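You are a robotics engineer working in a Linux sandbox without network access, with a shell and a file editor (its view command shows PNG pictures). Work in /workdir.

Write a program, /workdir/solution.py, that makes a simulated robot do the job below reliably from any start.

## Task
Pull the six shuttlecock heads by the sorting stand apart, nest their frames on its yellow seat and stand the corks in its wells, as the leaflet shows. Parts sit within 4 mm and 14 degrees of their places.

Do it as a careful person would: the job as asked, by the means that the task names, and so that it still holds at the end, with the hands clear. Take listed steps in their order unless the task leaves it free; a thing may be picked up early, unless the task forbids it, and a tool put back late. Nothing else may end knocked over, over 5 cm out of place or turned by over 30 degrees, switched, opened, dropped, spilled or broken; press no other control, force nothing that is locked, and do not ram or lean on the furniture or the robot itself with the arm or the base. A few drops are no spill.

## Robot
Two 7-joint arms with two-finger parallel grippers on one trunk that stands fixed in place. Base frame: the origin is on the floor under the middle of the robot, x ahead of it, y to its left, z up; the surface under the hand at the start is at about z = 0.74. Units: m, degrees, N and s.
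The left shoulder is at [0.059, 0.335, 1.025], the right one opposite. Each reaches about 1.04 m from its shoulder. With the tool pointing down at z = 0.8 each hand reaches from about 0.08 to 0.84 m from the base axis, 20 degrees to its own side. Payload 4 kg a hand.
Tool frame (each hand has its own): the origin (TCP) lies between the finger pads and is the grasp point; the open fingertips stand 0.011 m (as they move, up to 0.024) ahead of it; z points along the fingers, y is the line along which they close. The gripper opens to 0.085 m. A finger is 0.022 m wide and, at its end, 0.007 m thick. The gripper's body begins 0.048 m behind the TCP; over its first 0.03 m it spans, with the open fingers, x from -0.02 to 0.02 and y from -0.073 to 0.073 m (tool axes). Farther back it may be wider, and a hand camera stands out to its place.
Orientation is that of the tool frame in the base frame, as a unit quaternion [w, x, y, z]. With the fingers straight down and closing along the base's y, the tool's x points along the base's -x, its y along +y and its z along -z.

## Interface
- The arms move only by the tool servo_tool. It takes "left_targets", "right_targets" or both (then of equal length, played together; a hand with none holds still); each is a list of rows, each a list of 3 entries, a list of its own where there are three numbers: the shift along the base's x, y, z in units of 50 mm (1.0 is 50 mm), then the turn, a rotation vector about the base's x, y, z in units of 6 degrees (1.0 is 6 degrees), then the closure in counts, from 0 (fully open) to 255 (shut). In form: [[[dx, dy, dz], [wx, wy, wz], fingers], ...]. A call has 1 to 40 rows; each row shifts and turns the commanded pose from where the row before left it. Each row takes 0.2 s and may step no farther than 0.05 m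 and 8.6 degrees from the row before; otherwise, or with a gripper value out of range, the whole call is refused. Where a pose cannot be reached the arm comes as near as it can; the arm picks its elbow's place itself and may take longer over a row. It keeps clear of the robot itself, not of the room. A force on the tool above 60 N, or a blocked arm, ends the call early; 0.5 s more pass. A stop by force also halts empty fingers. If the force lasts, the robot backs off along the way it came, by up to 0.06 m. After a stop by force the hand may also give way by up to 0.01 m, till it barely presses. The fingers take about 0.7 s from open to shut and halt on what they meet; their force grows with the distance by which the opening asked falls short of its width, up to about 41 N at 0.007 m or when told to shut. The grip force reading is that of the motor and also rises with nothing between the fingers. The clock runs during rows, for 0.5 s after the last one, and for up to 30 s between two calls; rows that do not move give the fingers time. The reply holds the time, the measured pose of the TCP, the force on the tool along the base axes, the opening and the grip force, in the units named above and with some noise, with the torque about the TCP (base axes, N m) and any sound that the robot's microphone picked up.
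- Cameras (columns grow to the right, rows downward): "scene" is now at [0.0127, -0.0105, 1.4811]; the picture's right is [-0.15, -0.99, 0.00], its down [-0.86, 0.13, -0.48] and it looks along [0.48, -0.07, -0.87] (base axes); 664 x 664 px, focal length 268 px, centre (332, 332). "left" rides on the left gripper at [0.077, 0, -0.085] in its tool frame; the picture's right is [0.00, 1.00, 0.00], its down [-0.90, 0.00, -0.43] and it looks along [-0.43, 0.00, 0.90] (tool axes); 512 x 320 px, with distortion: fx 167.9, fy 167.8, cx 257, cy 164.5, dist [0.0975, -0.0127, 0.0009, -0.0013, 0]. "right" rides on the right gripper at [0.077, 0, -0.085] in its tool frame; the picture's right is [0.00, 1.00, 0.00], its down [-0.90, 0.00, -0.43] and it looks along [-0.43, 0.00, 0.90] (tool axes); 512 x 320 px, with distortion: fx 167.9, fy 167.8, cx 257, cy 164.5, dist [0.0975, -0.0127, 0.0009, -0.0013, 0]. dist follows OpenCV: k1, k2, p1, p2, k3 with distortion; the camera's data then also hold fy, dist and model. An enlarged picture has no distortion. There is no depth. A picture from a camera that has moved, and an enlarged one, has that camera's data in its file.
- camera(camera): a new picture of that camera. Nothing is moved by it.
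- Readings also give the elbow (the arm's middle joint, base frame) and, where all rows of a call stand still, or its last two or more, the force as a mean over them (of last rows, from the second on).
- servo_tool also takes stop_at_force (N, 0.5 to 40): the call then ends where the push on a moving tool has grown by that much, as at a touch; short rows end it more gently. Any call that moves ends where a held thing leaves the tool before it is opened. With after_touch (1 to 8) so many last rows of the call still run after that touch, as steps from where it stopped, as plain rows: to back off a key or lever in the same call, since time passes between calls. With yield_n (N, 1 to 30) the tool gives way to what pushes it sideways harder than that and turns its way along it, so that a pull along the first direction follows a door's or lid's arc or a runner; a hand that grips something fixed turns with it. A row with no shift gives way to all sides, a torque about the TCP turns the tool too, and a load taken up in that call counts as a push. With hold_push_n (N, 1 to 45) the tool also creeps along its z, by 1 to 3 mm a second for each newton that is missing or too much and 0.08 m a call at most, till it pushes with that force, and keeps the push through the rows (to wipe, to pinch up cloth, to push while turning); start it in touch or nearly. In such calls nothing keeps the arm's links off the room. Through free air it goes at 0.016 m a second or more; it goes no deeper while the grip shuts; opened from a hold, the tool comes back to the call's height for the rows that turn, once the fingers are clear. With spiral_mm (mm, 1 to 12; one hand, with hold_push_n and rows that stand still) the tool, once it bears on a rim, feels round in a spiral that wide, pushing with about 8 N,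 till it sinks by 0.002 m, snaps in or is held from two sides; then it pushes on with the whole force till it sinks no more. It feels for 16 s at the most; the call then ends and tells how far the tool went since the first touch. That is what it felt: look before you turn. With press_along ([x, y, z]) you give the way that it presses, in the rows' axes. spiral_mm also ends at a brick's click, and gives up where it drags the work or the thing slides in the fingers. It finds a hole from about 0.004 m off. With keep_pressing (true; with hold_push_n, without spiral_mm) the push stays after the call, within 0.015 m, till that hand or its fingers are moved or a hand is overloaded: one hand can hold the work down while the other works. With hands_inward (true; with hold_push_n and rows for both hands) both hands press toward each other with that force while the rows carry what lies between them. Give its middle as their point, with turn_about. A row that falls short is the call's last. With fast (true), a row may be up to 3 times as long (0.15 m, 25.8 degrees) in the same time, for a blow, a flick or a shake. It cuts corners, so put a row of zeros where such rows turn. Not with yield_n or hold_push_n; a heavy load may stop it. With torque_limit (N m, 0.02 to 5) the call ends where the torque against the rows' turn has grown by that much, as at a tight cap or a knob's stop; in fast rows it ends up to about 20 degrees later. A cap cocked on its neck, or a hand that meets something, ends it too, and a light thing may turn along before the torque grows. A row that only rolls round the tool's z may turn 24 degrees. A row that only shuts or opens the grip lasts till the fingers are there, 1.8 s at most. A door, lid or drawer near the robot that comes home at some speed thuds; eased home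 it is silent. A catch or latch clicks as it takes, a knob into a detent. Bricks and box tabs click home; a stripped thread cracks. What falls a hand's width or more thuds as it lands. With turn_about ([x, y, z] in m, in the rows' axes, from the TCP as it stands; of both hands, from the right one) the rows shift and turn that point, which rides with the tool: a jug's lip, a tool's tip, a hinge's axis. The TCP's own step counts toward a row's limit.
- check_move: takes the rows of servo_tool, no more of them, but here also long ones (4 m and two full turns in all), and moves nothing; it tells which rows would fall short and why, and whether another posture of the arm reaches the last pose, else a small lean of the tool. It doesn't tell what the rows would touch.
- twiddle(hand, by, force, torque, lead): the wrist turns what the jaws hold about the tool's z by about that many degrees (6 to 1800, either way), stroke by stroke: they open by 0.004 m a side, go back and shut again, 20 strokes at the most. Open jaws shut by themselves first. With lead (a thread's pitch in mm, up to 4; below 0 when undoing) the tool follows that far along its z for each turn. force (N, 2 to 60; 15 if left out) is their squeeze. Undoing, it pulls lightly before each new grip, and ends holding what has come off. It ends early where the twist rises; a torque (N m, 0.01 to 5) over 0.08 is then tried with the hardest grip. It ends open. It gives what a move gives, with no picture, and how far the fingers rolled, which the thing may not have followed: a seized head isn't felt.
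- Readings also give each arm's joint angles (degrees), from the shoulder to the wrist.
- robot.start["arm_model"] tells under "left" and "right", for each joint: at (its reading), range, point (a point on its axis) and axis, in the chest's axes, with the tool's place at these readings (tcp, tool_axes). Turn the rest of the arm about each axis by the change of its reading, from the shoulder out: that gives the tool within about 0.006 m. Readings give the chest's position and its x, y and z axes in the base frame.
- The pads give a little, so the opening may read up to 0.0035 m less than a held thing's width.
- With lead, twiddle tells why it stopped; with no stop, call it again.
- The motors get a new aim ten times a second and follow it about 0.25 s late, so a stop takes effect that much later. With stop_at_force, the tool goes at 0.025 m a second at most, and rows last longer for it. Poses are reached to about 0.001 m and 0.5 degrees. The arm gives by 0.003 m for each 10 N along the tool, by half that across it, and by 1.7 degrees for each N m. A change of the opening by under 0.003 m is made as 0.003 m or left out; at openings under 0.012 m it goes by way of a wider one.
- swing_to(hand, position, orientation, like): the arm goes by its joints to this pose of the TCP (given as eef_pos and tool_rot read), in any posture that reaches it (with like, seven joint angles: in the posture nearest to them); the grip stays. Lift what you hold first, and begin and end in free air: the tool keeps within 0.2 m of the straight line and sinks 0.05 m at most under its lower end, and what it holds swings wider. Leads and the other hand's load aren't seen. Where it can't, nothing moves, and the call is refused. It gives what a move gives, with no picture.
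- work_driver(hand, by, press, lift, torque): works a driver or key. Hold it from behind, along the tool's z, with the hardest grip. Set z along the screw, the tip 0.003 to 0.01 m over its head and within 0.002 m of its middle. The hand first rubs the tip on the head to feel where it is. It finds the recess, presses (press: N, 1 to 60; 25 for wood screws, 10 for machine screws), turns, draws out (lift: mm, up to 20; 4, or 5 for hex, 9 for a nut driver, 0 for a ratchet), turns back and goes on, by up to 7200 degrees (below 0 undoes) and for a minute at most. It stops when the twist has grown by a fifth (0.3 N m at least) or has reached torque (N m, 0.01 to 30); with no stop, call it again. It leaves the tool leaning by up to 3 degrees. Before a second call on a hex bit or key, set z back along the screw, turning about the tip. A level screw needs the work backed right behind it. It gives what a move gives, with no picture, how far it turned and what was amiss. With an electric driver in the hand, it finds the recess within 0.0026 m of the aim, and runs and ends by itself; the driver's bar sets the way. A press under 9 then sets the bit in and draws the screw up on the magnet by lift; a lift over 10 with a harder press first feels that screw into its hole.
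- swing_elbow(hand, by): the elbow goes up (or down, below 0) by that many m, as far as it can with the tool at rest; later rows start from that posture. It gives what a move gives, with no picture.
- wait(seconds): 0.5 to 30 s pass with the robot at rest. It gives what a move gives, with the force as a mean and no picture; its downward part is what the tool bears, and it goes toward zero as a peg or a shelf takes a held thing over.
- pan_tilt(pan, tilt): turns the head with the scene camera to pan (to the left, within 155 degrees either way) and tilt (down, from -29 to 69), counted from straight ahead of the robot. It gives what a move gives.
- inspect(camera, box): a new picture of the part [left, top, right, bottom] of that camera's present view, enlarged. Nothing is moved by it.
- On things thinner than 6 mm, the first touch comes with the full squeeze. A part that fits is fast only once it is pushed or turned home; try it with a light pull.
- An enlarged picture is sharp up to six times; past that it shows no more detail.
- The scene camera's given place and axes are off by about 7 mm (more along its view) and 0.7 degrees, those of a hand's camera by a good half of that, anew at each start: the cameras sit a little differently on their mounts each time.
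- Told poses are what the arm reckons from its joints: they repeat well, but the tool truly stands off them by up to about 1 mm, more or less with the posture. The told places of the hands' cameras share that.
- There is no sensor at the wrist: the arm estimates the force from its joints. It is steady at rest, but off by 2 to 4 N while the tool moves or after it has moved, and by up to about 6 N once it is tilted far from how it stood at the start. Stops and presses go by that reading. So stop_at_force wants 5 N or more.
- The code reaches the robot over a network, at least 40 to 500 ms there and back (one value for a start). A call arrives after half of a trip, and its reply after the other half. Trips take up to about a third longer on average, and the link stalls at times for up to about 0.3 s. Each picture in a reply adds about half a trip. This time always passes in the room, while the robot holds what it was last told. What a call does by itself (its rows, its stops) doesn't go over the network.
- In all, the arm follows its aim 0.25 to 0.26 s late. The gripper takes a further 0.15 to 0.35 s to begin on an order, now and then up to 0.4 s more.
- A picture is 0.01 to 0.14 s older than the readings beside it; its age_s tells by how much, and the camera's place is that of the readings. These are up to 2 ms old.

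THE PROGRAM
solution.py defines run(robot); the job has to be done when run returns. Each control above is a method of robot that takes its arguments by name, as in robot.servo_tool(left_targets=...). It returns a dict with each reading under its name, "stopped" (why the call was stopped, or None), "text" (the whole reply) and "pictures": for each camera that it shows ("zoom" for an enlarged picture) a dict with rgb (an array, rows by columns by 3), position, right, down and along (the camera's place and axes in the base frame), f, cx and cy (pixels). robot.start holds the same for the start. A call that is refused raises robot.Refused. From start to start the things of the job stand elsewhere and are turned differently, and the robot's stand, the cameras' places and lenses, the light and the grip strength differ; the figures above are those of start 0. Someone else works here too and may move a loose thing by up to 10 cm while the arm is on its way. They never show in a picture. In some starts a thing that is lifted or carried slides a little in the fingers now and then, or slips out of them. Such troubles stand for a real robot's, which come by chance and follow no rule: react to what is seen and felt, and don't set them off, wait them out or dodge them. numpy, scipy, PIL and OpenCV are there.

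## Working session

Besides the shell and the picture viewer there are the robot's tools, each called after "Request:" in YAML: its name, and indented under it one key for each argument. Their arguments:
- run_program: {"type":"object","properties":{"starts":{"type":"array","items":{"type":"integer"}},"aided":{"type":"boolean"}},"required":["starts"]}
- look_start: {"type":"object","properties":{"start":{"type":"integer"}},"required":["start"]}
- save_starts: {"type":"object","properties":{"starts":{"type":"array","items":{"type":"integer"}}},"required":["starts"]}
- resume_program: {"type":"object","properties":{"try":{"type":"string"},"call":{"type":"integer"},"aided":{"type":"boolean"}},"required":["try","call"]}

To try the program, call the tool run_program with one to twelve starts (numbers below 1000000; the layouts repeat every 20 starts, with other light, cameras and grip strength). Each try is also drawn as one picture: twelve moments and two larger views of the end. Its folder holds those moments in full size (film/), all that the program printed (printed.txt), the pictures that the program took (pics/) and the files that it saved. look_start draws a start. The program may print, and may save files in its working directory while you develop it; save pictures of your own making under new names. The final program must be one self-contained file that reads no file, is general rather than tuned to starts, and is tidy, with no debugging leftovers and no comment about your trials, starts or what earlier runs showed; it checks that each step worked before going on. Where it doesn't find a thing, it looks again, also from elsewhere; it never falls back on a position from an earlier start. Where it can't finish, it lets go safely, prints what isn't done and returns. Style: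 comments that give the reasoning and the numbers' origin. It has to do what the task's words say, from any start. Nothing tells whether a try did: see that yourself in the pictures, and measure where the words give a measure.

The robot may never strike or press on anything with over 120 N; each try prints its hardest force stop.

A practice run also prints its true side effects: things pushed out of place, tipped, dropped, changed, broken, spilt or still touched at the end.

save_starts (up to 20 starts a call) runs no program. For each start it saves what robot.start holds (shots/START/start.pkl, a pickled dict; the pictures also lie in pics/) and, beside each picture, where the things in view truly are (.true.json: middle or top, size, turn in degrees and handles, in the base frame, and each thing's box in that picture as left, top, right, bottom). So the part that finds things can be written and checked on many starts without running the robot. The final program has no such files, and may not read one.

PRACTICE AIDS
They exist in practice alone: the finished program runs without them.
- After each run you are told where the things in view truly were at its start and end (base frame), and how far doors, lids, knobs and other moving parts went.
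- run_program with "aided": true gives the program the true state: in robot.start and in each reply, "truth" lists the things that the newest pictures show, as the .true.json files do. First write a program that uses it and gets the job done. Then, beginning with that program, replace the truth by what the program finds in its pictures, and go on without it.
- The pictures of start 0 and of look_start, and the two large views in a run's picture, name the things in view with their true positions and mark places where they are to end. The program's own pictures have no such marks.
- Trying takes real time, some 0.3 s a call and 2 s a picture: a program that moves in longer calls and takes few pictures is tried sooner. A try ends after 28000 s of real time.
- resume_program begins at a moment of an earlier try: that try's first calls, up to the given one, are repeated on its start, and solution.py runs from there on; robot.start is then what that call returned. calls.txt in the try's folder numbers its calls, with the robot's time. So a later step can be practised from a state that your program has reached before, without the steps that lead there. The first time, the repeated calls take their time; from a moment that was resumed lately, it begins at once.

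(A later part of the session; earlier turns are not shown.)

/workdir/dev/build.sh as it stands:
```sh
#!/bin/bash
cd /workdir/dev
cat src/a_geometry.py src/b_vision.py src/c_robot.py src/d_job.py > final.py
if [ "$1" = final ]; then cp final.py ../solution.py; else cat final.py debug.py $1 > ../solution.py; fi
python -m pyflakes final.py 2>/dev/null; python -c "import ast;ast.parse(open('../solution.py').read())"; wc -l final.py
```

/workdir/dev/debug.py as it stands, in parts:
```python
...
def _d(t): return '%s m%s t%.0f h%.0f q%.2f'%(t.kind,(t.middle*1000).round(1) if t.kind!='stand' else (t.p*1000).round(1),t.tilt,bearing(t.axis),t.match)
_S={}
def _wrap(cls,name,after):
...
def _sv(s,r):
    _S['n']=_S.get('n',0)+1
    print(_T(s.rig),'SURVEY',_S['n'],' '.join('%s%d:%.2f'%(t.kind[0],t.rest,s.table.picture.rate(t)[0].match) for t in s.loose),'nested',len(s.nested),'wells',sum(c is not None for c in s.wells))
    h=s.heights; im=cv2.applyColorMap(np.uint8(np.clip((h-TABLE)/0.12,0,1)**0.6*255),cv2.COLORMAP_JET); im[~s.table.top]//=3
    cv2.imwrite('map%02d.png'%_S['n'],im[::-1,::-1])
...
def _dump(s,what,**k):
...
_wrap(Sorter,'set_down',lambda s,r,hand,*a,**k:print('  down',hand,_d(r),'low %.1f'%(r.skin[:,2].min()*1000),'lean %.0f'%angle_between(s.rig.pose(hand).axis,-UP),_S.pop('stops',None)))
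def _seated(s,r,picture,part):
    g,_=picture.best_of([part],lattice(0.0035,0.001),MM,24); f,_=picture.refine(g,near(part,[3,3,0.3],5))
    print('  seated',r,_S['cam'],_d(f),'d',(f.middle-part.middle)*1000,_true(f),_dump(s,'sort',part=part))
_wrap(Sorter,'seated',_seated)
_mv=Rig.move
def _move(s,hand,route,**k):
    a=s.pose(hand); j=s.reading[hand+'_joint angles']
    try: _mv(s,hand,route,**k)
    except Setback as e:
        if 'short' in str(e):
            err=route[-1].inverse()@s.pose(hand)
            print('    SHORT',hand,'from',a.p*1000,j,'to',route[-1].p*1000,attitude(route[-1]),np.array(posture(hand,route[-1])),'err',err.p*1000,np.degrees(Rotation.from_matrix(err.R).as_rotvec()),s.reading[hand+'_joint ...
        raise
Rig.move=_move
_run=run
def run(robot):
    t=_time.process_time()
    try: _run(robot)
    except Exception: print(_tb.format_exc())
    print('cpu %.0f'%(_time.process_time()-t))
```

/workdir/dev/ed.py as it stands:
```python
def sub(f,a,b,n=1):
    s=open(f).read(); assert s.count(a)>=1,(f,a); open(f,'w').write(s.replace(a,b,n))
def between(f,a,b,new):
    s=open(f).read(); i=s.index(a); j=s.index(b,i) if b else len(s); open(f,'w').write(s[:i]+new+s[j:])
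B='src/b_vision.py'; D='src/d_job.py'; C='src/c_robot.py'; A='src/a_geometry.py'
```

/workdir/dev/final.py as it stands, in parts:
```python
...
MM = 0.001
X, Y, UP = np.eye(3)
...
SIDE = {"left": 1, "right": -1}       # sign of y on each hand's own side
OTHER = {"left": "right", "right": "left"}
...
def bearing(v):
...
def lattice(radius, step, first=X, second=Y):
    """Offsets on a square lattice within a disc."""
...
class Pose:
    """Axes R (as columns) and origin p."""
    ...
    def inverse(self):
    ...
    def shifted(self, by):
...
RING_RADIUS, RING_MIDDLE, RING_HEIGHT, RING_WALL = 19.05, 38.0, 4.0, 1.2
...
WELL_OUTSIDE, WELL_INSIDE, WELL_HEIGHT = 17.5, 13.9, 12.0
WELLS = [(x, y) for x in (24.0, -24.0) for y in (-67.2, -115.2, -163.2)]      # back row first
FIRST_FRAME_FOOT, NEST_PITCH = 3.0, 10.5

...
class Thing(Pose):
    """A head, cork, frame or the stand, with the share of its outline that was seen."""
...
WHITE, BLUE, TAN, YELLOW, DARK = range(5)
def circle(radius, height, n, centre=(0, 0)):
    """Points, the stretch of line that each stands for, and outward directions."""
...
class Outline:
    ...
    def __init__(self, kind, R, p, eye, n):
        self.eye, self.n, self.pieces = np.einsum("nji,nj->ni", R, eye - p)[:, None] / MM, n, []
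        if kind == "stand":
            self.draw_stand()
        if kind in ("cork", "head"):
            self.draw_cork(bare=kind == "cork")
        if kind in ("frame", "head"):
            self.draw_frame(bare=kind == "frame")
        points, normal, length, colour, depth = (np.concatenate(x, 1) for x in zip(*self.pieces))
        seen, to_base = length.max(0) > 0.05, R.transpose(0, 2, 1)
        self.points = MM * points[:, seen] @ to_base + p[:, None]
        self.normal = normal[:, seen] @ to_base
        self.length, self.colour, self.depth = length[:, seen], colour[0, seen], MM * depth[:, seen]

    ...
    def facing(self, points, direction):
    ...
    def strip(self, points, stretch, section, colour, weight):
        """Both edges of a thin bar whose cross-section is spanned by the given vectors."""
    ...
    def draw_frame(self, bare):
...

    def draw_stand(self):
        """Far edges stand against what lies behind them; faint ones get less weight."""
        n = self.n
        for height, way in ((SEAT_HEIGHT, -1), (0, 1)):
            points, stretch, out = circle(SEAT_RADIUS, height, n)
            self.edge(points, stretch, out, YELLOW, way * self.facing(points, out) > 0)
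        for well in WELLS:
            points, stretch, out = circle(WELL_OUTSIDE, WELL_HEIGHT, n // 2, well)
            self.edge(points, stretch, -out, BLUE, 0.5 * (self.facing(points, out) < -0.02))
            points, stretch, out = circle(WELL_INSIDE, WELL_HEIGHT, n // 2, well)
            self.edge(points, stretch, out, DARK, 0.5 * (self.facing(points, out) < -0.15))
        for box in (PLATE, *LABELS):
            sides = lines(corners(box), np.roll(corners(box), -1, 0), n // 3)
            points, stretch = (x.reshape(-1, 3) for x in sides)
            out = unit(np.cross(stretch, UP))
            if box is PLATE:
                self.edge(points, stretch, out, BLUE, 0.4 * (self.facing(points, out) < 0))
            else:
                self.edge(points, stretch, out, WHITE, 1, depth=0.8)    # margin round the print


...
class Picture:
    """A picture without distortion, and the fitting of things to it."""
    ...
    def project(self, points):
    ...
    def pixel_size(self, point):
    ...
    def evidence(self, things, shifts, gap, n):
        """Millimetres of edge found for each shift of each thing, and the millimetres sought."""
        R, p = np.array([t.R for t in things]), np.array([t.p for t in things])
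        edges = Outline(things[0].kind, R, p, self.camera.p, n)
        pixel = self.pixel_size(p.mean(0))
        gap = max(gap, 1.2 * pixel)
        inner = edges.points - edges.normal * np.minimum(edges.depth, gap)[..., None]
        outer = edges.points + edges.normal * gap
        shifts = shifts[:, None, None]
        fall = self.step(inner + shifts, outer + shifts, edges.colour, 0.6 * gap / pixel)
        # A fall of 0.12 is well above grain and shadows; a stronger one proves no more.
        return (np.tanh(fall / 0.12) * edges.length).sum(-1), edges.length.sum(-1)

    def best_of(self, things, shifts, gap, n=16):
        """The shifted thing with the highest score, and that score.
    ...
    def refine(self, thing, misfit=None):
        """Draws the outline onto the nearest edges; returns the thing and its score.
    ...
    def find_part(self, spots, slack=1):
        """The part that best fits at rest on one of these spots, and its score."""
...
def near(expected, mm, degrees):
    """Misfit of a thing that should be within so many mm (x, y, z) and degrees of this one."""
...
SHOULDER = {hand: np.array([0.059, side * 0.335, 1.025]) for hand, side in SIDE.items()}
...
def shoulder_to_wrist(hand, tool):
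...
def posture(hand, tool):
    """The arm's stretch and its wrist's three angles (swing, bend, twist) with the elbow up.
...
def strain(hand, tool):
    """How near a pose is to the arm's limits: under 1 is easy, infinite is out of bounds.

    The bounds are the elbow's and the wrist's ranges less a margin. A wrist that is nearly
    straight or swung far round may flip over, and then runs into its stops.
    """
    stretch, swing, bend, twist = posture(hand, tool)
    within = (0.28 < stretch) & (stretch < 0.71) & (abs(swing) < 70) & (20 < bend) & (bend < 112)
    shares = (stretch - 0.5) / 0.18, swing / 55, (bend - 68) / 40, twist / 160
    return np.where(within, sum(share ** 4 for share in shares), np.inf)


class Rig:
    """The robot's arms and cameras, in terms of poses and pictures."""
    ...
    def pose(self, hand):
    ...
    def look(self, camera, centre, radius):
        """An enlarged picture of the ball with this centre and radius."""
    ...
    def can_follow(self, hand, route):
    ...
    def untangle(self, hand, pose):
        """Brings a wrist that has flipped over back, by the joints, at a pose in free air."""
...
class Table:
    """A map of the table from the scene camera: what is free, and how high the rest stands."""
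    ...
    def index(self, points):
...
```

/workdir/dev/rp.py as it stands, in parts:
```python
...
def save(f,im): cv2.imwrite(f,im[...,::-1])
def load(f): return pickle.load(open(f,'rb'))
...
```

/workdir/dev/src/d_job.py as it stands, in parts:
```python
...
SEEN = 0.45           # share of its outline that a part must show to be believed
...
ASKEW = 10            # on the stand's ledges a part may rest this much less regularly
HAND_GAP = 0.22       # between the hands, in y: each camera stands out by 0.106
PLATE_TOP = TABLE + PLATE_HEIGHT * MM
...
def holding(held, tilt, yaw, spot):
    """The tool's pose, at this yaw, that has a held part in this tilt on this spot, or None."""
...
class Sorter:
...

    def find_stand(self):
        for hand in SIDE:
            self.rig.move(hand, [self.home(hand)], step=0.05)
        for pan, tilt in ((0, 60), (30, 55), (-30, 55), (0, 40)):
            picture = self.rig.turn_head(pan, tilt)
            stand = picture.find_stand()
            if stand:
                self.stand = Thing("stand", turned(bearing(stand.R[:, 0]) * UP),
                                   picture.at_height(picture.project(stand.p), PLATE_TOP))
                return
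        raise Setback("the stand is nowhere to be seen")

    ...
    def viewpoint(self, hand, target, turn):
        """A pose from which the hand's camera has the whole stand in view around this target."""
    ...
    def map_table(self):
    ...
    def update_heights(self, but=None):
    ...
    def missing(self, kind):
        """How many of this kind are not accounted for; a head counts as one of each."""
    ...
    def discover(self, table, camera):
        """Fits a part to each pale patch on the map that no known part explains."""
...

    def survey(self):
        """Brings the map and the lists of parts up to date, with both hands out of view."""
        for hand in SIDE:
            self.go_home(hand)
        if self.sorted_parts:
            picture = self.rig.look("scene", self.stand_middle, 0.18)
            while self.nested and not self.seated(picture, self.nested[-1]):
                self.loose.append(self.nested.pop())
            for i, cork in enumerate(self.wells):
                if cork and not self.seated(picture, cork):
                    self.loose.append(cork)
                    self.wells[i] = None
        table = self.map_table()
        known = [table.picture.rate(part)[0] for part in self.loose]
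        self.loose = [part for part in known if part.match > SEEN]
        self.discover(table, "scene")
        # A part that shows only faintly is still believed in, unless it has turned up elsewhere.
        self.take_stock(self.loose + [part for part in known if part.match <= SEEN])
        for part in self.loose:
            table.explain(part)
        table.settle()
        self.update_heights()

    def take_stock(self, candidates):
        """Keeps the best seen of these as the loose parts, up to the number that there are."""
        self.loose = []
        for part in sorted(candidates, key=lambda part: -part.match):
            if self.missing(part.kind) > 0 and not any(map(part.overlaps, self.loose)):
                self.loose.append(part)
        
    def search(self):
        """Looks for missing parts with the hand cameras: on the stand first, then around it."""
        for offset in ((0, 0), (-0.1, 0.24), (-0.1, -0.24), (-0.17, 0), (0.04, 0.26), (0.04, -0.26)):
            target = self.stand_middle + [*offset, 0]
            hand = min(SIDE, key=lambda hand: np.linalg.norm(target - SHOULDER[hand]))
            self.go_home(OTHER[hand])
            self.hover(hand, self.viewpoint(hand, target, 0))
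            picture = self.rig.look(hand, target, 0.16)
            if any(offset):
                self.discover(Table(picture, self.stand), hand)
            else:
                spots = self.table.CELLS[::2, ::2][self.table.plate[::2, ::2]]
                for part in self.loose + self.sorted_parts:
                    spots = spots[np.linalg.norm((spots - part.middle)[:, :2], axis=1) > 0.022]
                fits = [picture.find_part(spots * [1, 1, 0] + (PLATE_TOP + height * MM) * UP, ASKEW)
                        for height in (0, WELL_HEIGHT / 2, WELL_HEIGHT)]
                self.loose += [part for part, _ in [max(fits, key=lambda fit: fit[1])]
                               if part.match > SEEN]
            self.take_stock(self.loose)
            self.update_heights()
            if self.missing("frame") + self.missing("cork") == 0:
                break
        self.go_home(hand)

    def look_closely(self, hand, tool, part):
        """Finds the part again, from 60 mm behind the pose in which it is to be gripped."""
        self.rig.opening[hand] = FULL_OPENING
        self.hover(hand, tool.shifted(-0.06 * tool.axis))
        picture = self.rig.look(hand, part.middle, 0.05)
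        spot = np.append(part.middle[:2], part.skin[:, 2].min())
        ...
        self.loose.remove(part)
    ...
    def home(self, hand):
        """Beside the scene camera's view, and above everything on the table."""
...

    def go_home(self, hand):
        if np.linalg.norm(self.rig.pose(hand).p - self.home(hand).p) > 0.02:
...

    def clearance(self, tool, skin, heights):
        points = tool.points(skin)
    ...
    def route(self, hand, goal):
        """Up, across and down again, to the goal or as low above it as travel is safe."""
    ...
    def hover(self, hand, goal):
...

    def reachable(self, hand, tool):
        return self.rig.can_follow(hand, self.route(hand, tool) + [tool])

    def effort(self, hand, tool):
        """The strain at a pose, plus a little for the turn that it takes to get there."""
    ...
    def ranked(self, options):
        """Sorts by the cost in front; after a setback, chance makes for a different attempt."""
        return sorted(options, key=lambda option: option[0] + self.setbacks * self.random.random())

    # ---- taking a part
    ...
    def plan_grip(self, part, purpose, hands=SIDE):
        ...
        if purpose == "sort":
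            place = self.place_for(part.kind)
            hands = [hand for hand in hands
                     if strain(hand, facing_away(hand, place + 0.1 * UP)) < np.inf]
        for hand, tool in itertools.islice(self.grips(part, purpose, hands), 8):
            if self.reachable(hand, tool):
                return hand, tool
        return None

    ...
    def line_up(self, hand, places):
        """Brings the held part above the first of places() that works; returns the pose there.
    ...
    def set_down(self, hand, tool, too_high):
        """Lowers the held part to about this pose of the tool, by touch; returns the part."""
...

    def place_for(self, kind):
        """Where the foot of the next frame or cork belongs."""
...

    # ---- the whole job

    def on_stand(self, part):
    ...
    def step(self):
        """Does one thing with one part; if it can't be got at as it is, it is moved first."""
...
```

```bash
cd /workdir/dev && grep -E "Setback|SHORT|unreach|HOME|stop:|seated .* frame|down .* frame" ../runs/014_start0/printed.txt | grep -v pop | cut -c1-170 | tail -42; cat > t8.py <<'EOF'
exec(open('rp.py').read())
ims=[]
for f in sys.argv[1:]:
    d=load(f); pic=Picture(d['shot'],Pose(*d['corr'][1:])); t=Thing(*d['part'])
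    c=pic.project(t.middle); r=int(0.05/pic.pixel_size(t.middle))
    im=cv2.warpAffine(pic.rgb,np.float32([[190/r,0,190-c[0]*190/r],[0,190/r,190-c[1]*190/r]]),(380,380),flags=cv2.INTER_CUBIC); ims.append(im)
while len(ims)%4: ims.append(0*ims[0])
save('/tmp/m.png',np.vstack([np.hstack(ims[i:i+4]) for i in range(0,len(ims),4)]))
EOF
cd ../runs; ls 014_start0/sort0[2-4]*; 
```

```text
  down left frame m[280.  -30.2 760.7] t0 h-89 q0.66 low 740.7 lean 1 [-12.5, -12.7]
  down left frame m[352.4  17.2 759.8] t0 h-13 q0.51 low 739.8 lean 2 [-11.8, -11.8]
  down left frame m[375.9 114.3 759.9] t0 h-90 q0.60 low 739.8 lean 2 [-11.5, -11.9]
    SHORT right from [ 430.1 -479.  1029. ] [-3.0, 14.1, 24.2, 94.5, -5.6, 72.9, 6.7] to [258.5 116.2 817. ] (array([-28.3, -34. ,   0. ]), np.float64(140.20545464367302)
Setback: the right hand fell short of its pose.
  down right frame m[ 388.2 -222.   759.9] t0 h-117 q0.67 low 739.9 lean 1 [-11.9, -11.9]
    unreachable right [336.1 191.7 767.4] [   0.6  -47.1   67.8 -130.6] lean 44 strain 1.1
  down left frame m[448.6 137.2 760.3] t0 h-22 q0.59 low 740.3 lean 2 [-12.3, -12.3]
  down left frame m[280.2  42.4 760.2] t0 h80 q0.58 low 740.2 lean 2 [-12.4, -12.2]
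    SHORT left from [ 430.   480.  1029.9] [-4.6, 13.9, 22.5, 94.4, -5.4, 72.9, 6.6] to [ 307.  -170.9  817. ] (array([ 15.4, -41.5,   0. ]), np.float64(-159.686042520828
Setback: the left hand fell short of its pose.
    SHORT left from [ 430.4  478.4 1030.7] [-13.6, 13.5, 11.0, 94.1, -3.0, 72.7, 4.2] to [ 307.  -170.9  817. ] (array([ 15.4, -41.5,   0. ]), np.float64(-159.68604252082
Setback: the left hand fell short of its pose.
    SHORT left from [ 430.1  478.8 1031. ] [-22.7, 13.5, -0.7, 93.8, 0.2, 72.6, 0.4] to [ 307.  -170.9  817. ] (array([ 15.4, -41.5,   0. ]), np.float64(-159.686042520828
Setback: the left hand fell short of its pose.
    SHORT left from [ 429.4  481.3 1030.6] [-20.9, 13.5, 2.2, 93.8, -0.7, 72.6, 1.7] to [ 307.  -170.9  817. ] (array([ 15.4, -41.5,   0. ]), np.float64(-159.686042520828
Setback: the left hand fell short of its pose.
  down left frame m[469.8  22.2 770.2] t0 h-10 q0.55 low 750.2 lean 2 [-11.2, -11.2]
  seated True left frame m[469.7  22.2 771. ] t2 h-162 q0.54 d [0.3 0.4 0. ] TRUE e[-0.3 -0.8  0. ] dt2 #26
  seated True scene frame m[469.7  22.7 771. ] t1 h16 q0.63 d [0.3 0.3 0. ] TRUE e[-0.3 -0.3  0. ] dt1 #27
  down right frame m[470.9  22.4 780.9] t1 h-169 q0.61 low 760.9 lean 2 None
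  seated True right frame m[470.5  22.6 781.6] t0 h-124 q0.31 d [0.4 0.4 0.1] TRUE e[ 0.5 -0.4  0.6] dt-2 #29
  seated True scene frame m[468.5  23.3 781.5] t3 h-61 q0.36 d [-0.9  0.9  0. ] TRUE e[-1.5  0.3  0.5] dt1 #30
  down right frame m[470.4  22.5 790.9] t0 h-107 q0.64 low 770.9 lean 2 None
  seated True right frame m[470.8  22.4 792.1] t0 h-4 q0.38 d [0.7 0.2 0.1] TRUE e[ 0.8 -0.6  1.1] dt-2 #32
  seated True scene frame m[468.6  22.9 792. ] t3 h-6 q0.33 d [-0.8  0.5 -0. ] TRUE e[-1.4 -0.1  1. ] dt1 #33
  down right frame m[470.1  23.1 800.4] t0 h146 q0.65 low 780.4 lean 1 None
  seated True right frame m[471.6  22.5 802.6] t0 h35 q0.39 d [1.6 0.2 0.1] TRUE e[ 1.6 -0.5  1.6] dt-1 #35
  seated True scene frame m[468.6  22.9 802.5] t2 h14 q0.29 d [-0.8  0.5  0. ] TRUE e[-1.4 -0.1  1.5] dt1 #36
  down left frame m[469.4  22.6 810.8] t0 h-86 q0.56 low 790.7 lean 2 None
  seated True left frame m[470.   21.9 813. ] t1 h7 q0.34 d [ 0.7 -0.4  0. ] TRUE!! e[ 1.  -0.1  2. ] dt-1 #38
  seated True scene frame m[467.1  22.4 813. ] t3 h15 q0.27 d [-2.4 -0.  -0. ] TRUE e[-1.9  0.4  2. ] dt1 #39
  down right frame m[470.7  23.2 820.5] t0 h-79 q0.62 low 800.5 lean 2 None
  seated True right frame m[472.8  21.7 823.3] t1 h-26 q0.35 d [ 2.8 -0.7 -0.2] TRUE!! e[ 1.8 -0.3  2.3] dt-1 #41
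  seated True scene frame m[467.8  22.2 823.5] t3 h-9 q0.28 d [-1.6 -0.2 -0. ] TRUE!! e[-3.2  0.2  2.5] dt1 #42
  seated True scene frame m[467.8  22.2 823.5] t3 h-11 q0.28 d [-1.6 -0.2 -0. ] TRUE!! e[-3.2  0.2  2.5] dt1 #45
  seated True scene frame m[467.9  22.3 823.5] t3 h-15 q0.28 d [-1.5 -0.1 -0. ] TRUE!! e[-3.1  0.3  2.5] dt1 #49
  seated True scene frame m[467.9  22.2 823.5] t3 h-10 q0.28 d [-1.5 -0.2 -0. ] TRUE!! e[-3.1  0.2  2.5] dt1 #54
  seated True scene frame m[467.8  22.3 823.5] t3 h-11 q0.28 d [-1.6 -0.2 -0. ] TRUE!! e[-3.2  0.3  2.5] dt1 #60
  seated True scene frame m[468.8  22.2 823.5] t4 h-163 q0.27 d [-0.6 -0.2 -0. ] TRUE!! e[-2.2  0.2  2.5] dt2 #67
  seated True scene frame m[467.8  22.2 823.5] t3 h-7 q0.28 d [-1.6 -0.2 -0. ] TRUE!! e[-3.2  0.2  2.5] dt1 #75
014_start0/sort026.pkl
014_start0/sort027.pkl
014_start0/sort029.pkl
014_start0/sort030.pkl
014_start0/sort032.pkl
014_start0/sort033.pkl
014_start0/sort035.pkl
014_start0/sort036.pkl
014_start0/sort038.pkl
014_start0/sort039.pkl
014_start0/sort041.pkl
014_start0/sort042.pkl
014_start0/sort044.pkl
014_start0/sort045.pkl
014_start0/sort046.pkl
014_start0/sort048.pkl
014_start0/sort049.pkl
```

```bash
cd /workdir/dev && R=../runs/014_start0; python t8.py $R/sort029.pkl $R/sort035.pkl $R/sort041.pkl ../runs/014_start13/sort029.pkl $R/sort027.pkl $R/sort030.pkl $R/sort036.pkl $R/sort042.pkl $R/sort074.pkl $R/sort081.pkl ../runs/014_start13/sort030.pkl; grep SHORT $R/printed.txt | cut -c150-700 | head -3
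```

```text
4(140.20545464367302)) [   0.6  -34.6   80.3 -142.6] err [ 36.2   7.7 -23.3] [-0.  -0.9 -0.3] [93.2, 51.9, 13.3, 78.6, 25.7, 77.1, -134.0] time: 328.4 | left_eef_pos: [0.4304, 0.4801, 1.0294] | left_tool_rot: [0.001, 0.983, 0.183, -0.002] | left_wrist_force: [1.4, -1.4, 1.0] | left_ft_torque: [0.28, 0.32, 0.02] | left_gripper_width: 0.0513 | left_grip_force: 0.1 | left_joint angles: [-18.0, 13.8, 5.6, 93.7, -1.5, 72.7, 2.7] | left_elbow: [0.1538, 0.36
t64(-159.6860425208282)) [  0.6  45.8  69.5 131.4] err [ 26.7  -1.1 -27.3] [ 0.   0.1 -0.2] [87.4, 52.8, 3.6, 77.1, 42.5, 70.3, -127.5] time: 646.8 | left_eef_pos: [0.3067, -0.1698, 0.8552] | left_tool_rot: [-0.066, 0.911, 0.165, 0.371] | left_wrist_force: [-0.6, -1.8, 0.8] | left_ft_torque: [0.27, 0.16, 0.19] | left_gripper_width: 0.0853 | left_grip_force: 0.0 | left_joint angles: [87.4, 52.8, 3.6, 77.1, 42.5, 70.3, -127.5] | left_elbow: [0.081, -
at64(-159.6860425208282)) [  0.6  45.8  69.5 131.4] err [ 26.1  -1.3 -25.9] [ 0.1 -0.1 -0. ] [85.2, 53.1, -0.4, 76.9, 45.2, 71.9, -129.2] time: 659.0 | left_eef_pos: [0.3071, -0.1695, 0.8538] | left_tool_rot: [-0.067, 0.912, 0.164, 0.37] | left_wrist_force: [-2.9, -0.6, 2.5] | left_ft_torque: [0.07, 0.17, -0.06] | left_gripper_width: 0.0853 | left_grip_force: 0.0 | left_joint angles: [85.2, 53.1, -0.4, 76.9, 45.2, 71.9, -129.2] | left_elbow: [0.094, 
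```

View /tmp/m.png

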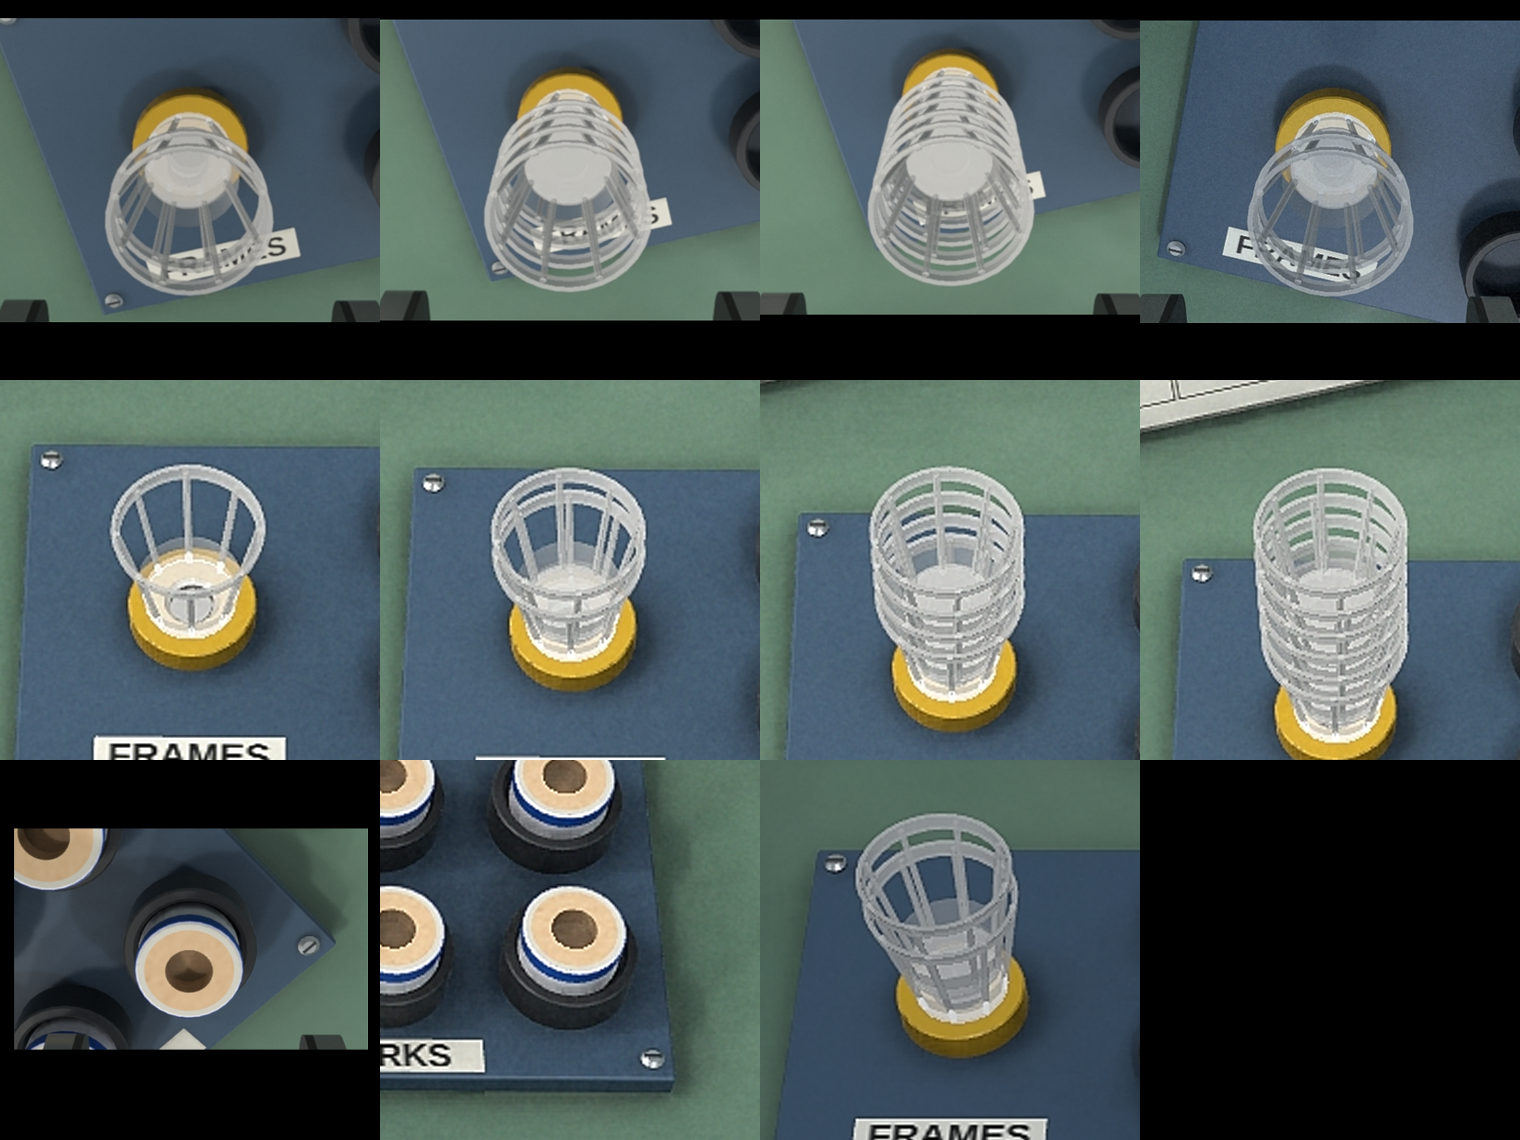

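```bash
cd /workdir/dev && python - <<'EOF'
exec(open('ed.py').read())
sub(A,'FIRST_FRAME_FOOT, NEST_PITCH = 3.0, 10.5','FIRST_FRAME_FOOT, NEST_PITCH = 3.0, 10.0')
sub(B,'''        if kind in ("frame", "head"):
            self.draw_frame(bare=kind == "frame")
''','''        if kind in ("frame", "head"):
            self.draw_frame(bare=kind == "frame")
        if kind == "stack":
            self.draw_stack()
''')
sub(B,'''    def draw_stand(self):''','''    def draw_stack(self):
        """Of the top frame in a stack, only the far side of the ring stands out from the others."""
        points, stretch, out = circle(RING_RADIUS, RING_MIDDLE, self.n)
        self.strip(points, stretch, [RING_HEIGHT * UP, RING_WALL * out], WHITE,
                   self.facing(points, out) < -0.15)

    def draw_stand(self):''')
sub(B,'''        shifts = shifts[:, None, None]
        fall = self.step(inner + shifts, outer + shifts, edges.colour, 0.6 * gap / pixel)
''','''        batches = np.array_split(shifts[:, None, None], len(shifts) * len(things) // 8000 + 1)
        fall = np.concatenate([self.step(inner + by, outer + by, edges.colour, 0.6 * gap / pixel)
                               for by in batches])
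''')
sub(C,'''    The bounds are the elbow's and the wrist's ranges less a margin. A wrist that is nearly
    straight or swung far round may flip over, and then runs into its stops.
    """
    stretch, swing, bend, twist = posture(hand, tool)
    within = (0.28 < stretch) & (stretch < 0.71) & (abs(swing) < 70) & (20 < bend) & (bend < 112)
    shares = (stretch - 0.5) / 0.18, swing / 55, (bend - 68) / 40, twist / 160
''','''    The bounds are the elbow's and the wrist's ranges less a margin. A wrist that is nearly
    straight or swung far round may flip over, and then runs into its stops. An arm that points
    far across the body has its elbow at the head's mast.
    """
    stretch, swing, bend, twist = posture(hand, tool)
    across = -SIDE[hand] * bearing(shoulder_to_wrist(hand, tool).T)
    within = ((0.28 < stretch) & (stretch < 0.71) & (abs(swing) < 70) & (20 < bend) & (bend < 112)
              & (across < 72))
    shares = (stretch - 0.5) / 0.18, swing / 55, (bend - 68) / 40, twist / 160, across / 65
''')
sub(D,'''        return sorted(options, key=lambda option: option[0] + self.setbacks * self.random.random())
''','''        spread = 2 * self.setbacks
        return sorted(options, key=lambda option: option[0] + spread * self.random.random())
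''')
sub(D,'''    def reachable(self, hand, tool):
        return self.rig.can_follow(hand, self.route(hand, tool) + [tool])
''','''    def reachable(self, hand, *tools):
        return self.rig.can_follow(hand, self.route(hand, tools[0]) + list(tools))
''')
sub(D,'''            if self.reachable(hand, tool):
                return hand, tool
''','''            if self.reachable(hand, tool.shifted(-STAND_OFF * tool.axis), tool):
                return hand, tool
''')
sub(D,'''        """Finds the part again, from 60 mm behind the pose in which it is to be gripped."""''','''        """Finds the part again, from behind the pose in which it is to be gripped."""''')
sub(D,'self.hover(hand, tool.shifted(-0.06 * tool.axis))','self.hover(hand, tool.shifted(-STAND_OFF * tool.axis))')
sub(D,'HAND_GAP = ','STAND_OFF = 0.06      # from here a hand\'s camera sees a part clear of the open fingers\nHAND_GAP = ')
between(D,'        if self.sorted_parts:\n            picture','        table = self.map_table()\n        known','''        self.check_stand()
''')
sub(D,'''    def survey(self):''','''    def check_stand(self):
        """Strikes off the sorted parts that no view shows in place."""
        def views():
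            yield self.rig.look("scene", self.stand_middle, 0.18)
            for turn in (90, -90):
                yield self.look_down(self.stand_middle, turn)[1]

        doubtful, pictures = self.nested[-1:] + [cork for cork in self.wells if cork], []
        for picture in views() if doubtful else ():
            pictures.append(picture)
            doubtful = [part for part in doubtful if not picture.confirms(part)]
            if not doubtful:
                break
        self.wells = [None if cork in doubtful else cork for cork in self.wells]
        while self.nested and not any(picture.confirms(self.nested[-1]) for picture in pictures):
            self.nested.pop()

    def survey(self):''')
sub(D,'''        self.check_stand()
''','''        self.check_stand()
        self.go_home(*SIDE)
''')
sub(D,'''        for hand in SIDE:
            self.go_home(hand)
        self.check_stand()''','''        self.go_home(*SIDE)
        self.check_stand()''')
between(D,'    def go_home(self, hand):','    def clearance(','''    def go_home(self, *hands):
        for hand in hands:
            if np.linalg.norm(self.rig.pose(hand).p - self.home(hand).p) > 0.02:
                self.hover(hand, self.home(hand))
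                self.rig.untangle(hand, self.home(hand))

''')
between(D,'    def search(self):','    def look_closely(','''    def look_down(self, target, turn=0):
        """The nearer hand, and a picture from its camera of the table around this target."""
        hand = min(SIDE, key=lambda hand: np.linalg.norm(target - SHOULDER[hand]))
        self.go_home(OTHER[hand])
        self.hover(hand, self.viewpoint(hand, target, turn))
        return hand, self.rig.look(hand, target, 0.15)

    def search_stand(self, picture):
        """Looks for a part that has fallen onto the stand, or of itself into the stack."""
        if self.missing("frame") > 0 and picture.confirms(self.goal("frame")):
            self.nested.append(self.goal("frame"))
        spots = self.table.CELLS[::2, ::2][self.table.plate[::2, ::2]] * [1, 1, 0]
        for part in self.loose + self.sorted_parts:
            spots = spots[np.linalg.norm((spots - part.middle)[:, :2], axis=1) > 0.022]
        part, _ = max((picture.find_part(spots + (PLATE_TOP + height * MM) * UP, ASKEW)
                       for height in (0, WELL_HEIGHT / 2, WELL_HEIGHT)), key=lambda fit: fit[1])
        if part.match > SEEN:
            self.loose.append(part)

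    def search(self):
        """Looks for missing parts with the hand cameras: on the stand first, then around it."""
        for x, y, turn in ((0, 0, 90), (0, 0, -90), (-0.1, 0.24, 0), (-0.1, -0.24, 0),
                           (-0.17, 0, 0), (0.04, 0.26, 0), (0.04, -0.26, 0)):
            hand, picture = self.look_down(self.stand_middle + [x, y, 0], turn)
            if x or y:
                self.discover(Table(picture, self.stand), hand)
            else:
                self.search_stand(picture)
            self.take_stock(self.loose)
            self.update_heights()
            if self.missing("frame") + self.missing("cork") == 0:
                break
        self.go_home(*SIDE)

''')
between(D,'    def place_for(self, kind):','    # ---- the whole job','''    def goal(self, kind):
        """The next frame or cork, as it is to stand."""
        if kind == "cork":
            foot = [*WELLS[self.wells.index(None)], 0]
        else:
            foot = [0, 0, FIRST_FRAME_FOOT + NEST_PITCH * len(self.nested)]
        return Thing(kind, np.eye(3), self.stand.points(MM * np.array(foot)))

    def sort(self, hand):
        """Puts the held part in its place on the stand; the next survey checks that it is there."""
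        goal = self.goal(self.held[hand].kind)

        def places():
            tools = [(yaw, holding(self.held[hand], 0, yaw, goal.p)) for yaw in range(0, 360, 15)]
            options = [(self.effort(hand, tool), yaw) for yaw, tool in tools if tool]
            return ((0, yaw, goal.p) for _, yaw in self.ranked(options))

        tool = self.line_up(hand, places)
        # What is left of the camera's error shifts the held part and the stand alike.
        picture = self.rig.look(hand, goal.p, 0.1)
        stand, _ = picture.refine(self.stand, near(self.stand, [1, 1, 0.1], 0.1))
        error = ((stand @ self.stand.inverse()).points(goal.p) - goal.p) * [1, 1, 0]
        self.set_down(hand, tool.shifted(error), too_high=3.5 * MM)
        if goal.kind == "frame":
            self.nested.append(goal)
        else:
            self.wells[self.wells.index(None)] = goal
        self.update_heights()

''')
sub(D,'place = self.place_for(part.kind)\n','place = self.goal(part.kind).p\n')
sub(D,'''                self.loose.append(part)
        
''','''                self.loose.append(part)

''')
sub(B,'''    def find_stand(self):
        """Tries''','''    def confirms(self, part):
        """Whether this cork in its well, or this top frame of a stack, shows as it should stand."""
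        if part.kind == "frame":
            rim = Thing("stack", part.R, part.p)
            return self.best_of([rim], lattice(0.0026, 0.0005), 0.8 * MM, 48)[0].match > 0.45
        guess, _ = self.best_of([part], lattice(0.0045, 0.001), MM, 24)
        found, _ = self.refine(guess, near(part, [3, 3, 0.3], 10))
        # The task allows 4 mm and 14 degrees; the rest is left for the error of the fit.
        return (found.match > 0.5 and found.tilt < 9
                and np.linalg.norm(found.middle - part.middle) < 3 * MM)

    def find_stand(self):
        """Tries''')
between('debug.py','def _seated(','_mv=Rig.move','''def _conf(pic,r,part):
    if part.kind=='frame':
        f=pic.best_of([Thing('stack',part.R,part.p)],lattice(0.0026,0.0005),0.8*MM,48)[0]; _S.setdefault('conf',[]).append('%sF%.2f'%(_S['cam'][0],f.match))
    else:
        g,_=pic.best_of([part],lattice(0.0045,0.001),MM,24); f,_=pic.refine(g,near(part,[3,3,0.3],10)); _S.setdefault('conf',[]).append('%sC%.2f/%.0f/%.1f'%(_S['cam'][0],f.match,f.tilt,np.linalg.norm(f.middle-part.middle)*1000))
    if not r: print('  NOT CONFIRMED',_S['conf'][-1],_dump(_S['sorter'],'conf',part=part))
_wrap(Picture,'confirms',_conf)
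_wrap(Sorter,'__init__',lambda s,r,robot:_S.update(sorter=s))
_wrap(Sorter,'search',lambda s,r:print('  SEARCHED',[_d(t) for t in s.loose if s.on_stand(t)],s.missing('frame'),s.missing('cork')))
''')
sub('debug.py',"'wells',sum(c is not None for c in s.wells))","'wells',sum(c is not None for c in s.wells),' '.join(dict.fromkeys(_S.pop('conf',[]))))")
sub('debug.py',",s.reading['text'][:300].replace('\\n',' | '))",")")
sub('debug.py',"""_run=run
def run(robot):
    t=_time.process_time()
    try: _run(robot)
    except Exception: print(_tb.format_exc())
    print('cpu %.0f'%(_time.process_time()-t))""","""_run=run
_log=open('log.txt','w'); _print=print
def print(*a):
    _print(*a,file=_log,flush=True)
    if str(a[0]).startswith(('Setback','Done','Not done','Traceback','cpu')): _print(*[str(x)[-300:] for x in a])
def run(robot):
    t=_time.process_time()
    try: _run(robot)
    except Exception: print(_tb.format_exc())
    print('cpu %.0f'%(_time.process_time()-t))""")
EOF
./build.sh; cat > t9.py <<'EOF'
exec(open('rp.py').read())
for run,ks in (('014_start0',(26,27,29,30,32,33,35,36,38,39,41,42)),('014_start13',(27,28,29,30))):
  for k in ks:
    try: d=load(f'../runs/{run}/sort{k:03d}.pkl')
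    except: continue
    pic=Picture(d['shot'],Pose(*d['corr'][1:])); t=Thing(*d['part']); n=round((t.p[2]-0.751)/0.0105)
    print(run,k,d['cam'],n+1,[round(float(pic.best_of([Thing('stack',t.R,np.append(t.p[:2],0.751+0.01*j))],lattice(0.0026,0.0005),0.8*MM,48)[0].match),2) for j in range(7)])
EOF
python t9.py
```

```text
1540 final.py
014_start0 26 left 1 [0.45, 0.08, 0.03, 0.01, 0.01, 0.01, 0.01]
014_start0 27 scene 1 [0.88, 0.05, 0.0, 0.03, 0.01, 0.01, 0.03]
014_start0 29 right 2 [0.32, 0.51, -0.05, 0.08, 0.05, 0.0, 0.0]
014_start0 30 scene 2 [0.66, 0.77, -0.01, 0.03, 0.01, 0.02, 0.04]
014_start0 32 right 3 [0.21, 0.27, 0.72, 0.03, 0.05, 0.01, 0.0]
014_start0 33 scene 3 [0.54, 0.59, 0.84, -0.01, 0.02, 0.02, 0.02]
014_start0 35 right 4 [0.26, 0.19, 0.39, 0.78, 0.01, 0.02, 0.01]
014_start0 36 scene 4 [0.32, 0.51, 0.64, 0.85, -0.02, 0.01, 0.02]
014_start0 38 left 5 [0.07, 0.18, 0.31, 0.49, 0.78, -0.03, 0.01]
014_start0 39 scene 5 [0.03, 0.33, 0.53, 0.63, 0.83, -0.02, 0.06]
014_start0 41 right 6 [0.16, 0.21, 0.12, 0.39, 0.45, 0.8, 0.0]
014_start0 42 scene 6 [0.1, 0.09, 0.37, 0.53, 0.65, 0.88, -0.01]
014_start13 27 scene 1 [0.87, -0.01, 0.01, 0.0, 0.01, 0.04, 0.07]
014_start13 29 left 2 [0.37, 0.45, 0.01, 0.01, 0.02, 0.01, 0.0]
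014_start13 30 scene 1 [0.72, 0.88, -0.01, 0.01, 0.01, 0.04, 0.08]
```

```bash
cd /workdir/dev && python - <<'EOF'
exec(open('ed.py').read())
sub(B,'[0].match > 0.45\n','[0].match > 0.3\n')
EOF
./build.sh; cat > rep.py <<'EOF'
import sys,glob,re,os
for d in sorted(glob.glob('/workdir/runs/%s_start*'%sys.argv[1]),key=lambda d:int(d.split('start')[1])):
    f=d+'/log.txt'
    if not os.path.exists(f): print(d,'no log'); continue
    L=open(f).read().split('\n'); print('==',os.path.basename(d),'surveys',sum('SURVEY' in l for l in L),[l.split()[0] for l in L if 'SURVEY' in l][-1:], L[-3][:40],L[-2])
    for i,l in enumerate(L):
        if re.search('Setback|SHORT|HOME|NOT CONF|SEARCHED|Traceback|Error|stop:'+('|TRUE!!|unreach' if len(sys.argv)>2 else ''),l) and "['heard: pop']" not in l: print('  ',i+1,l.strip()[:200])
EOF
```

```text
1540 final.py
```

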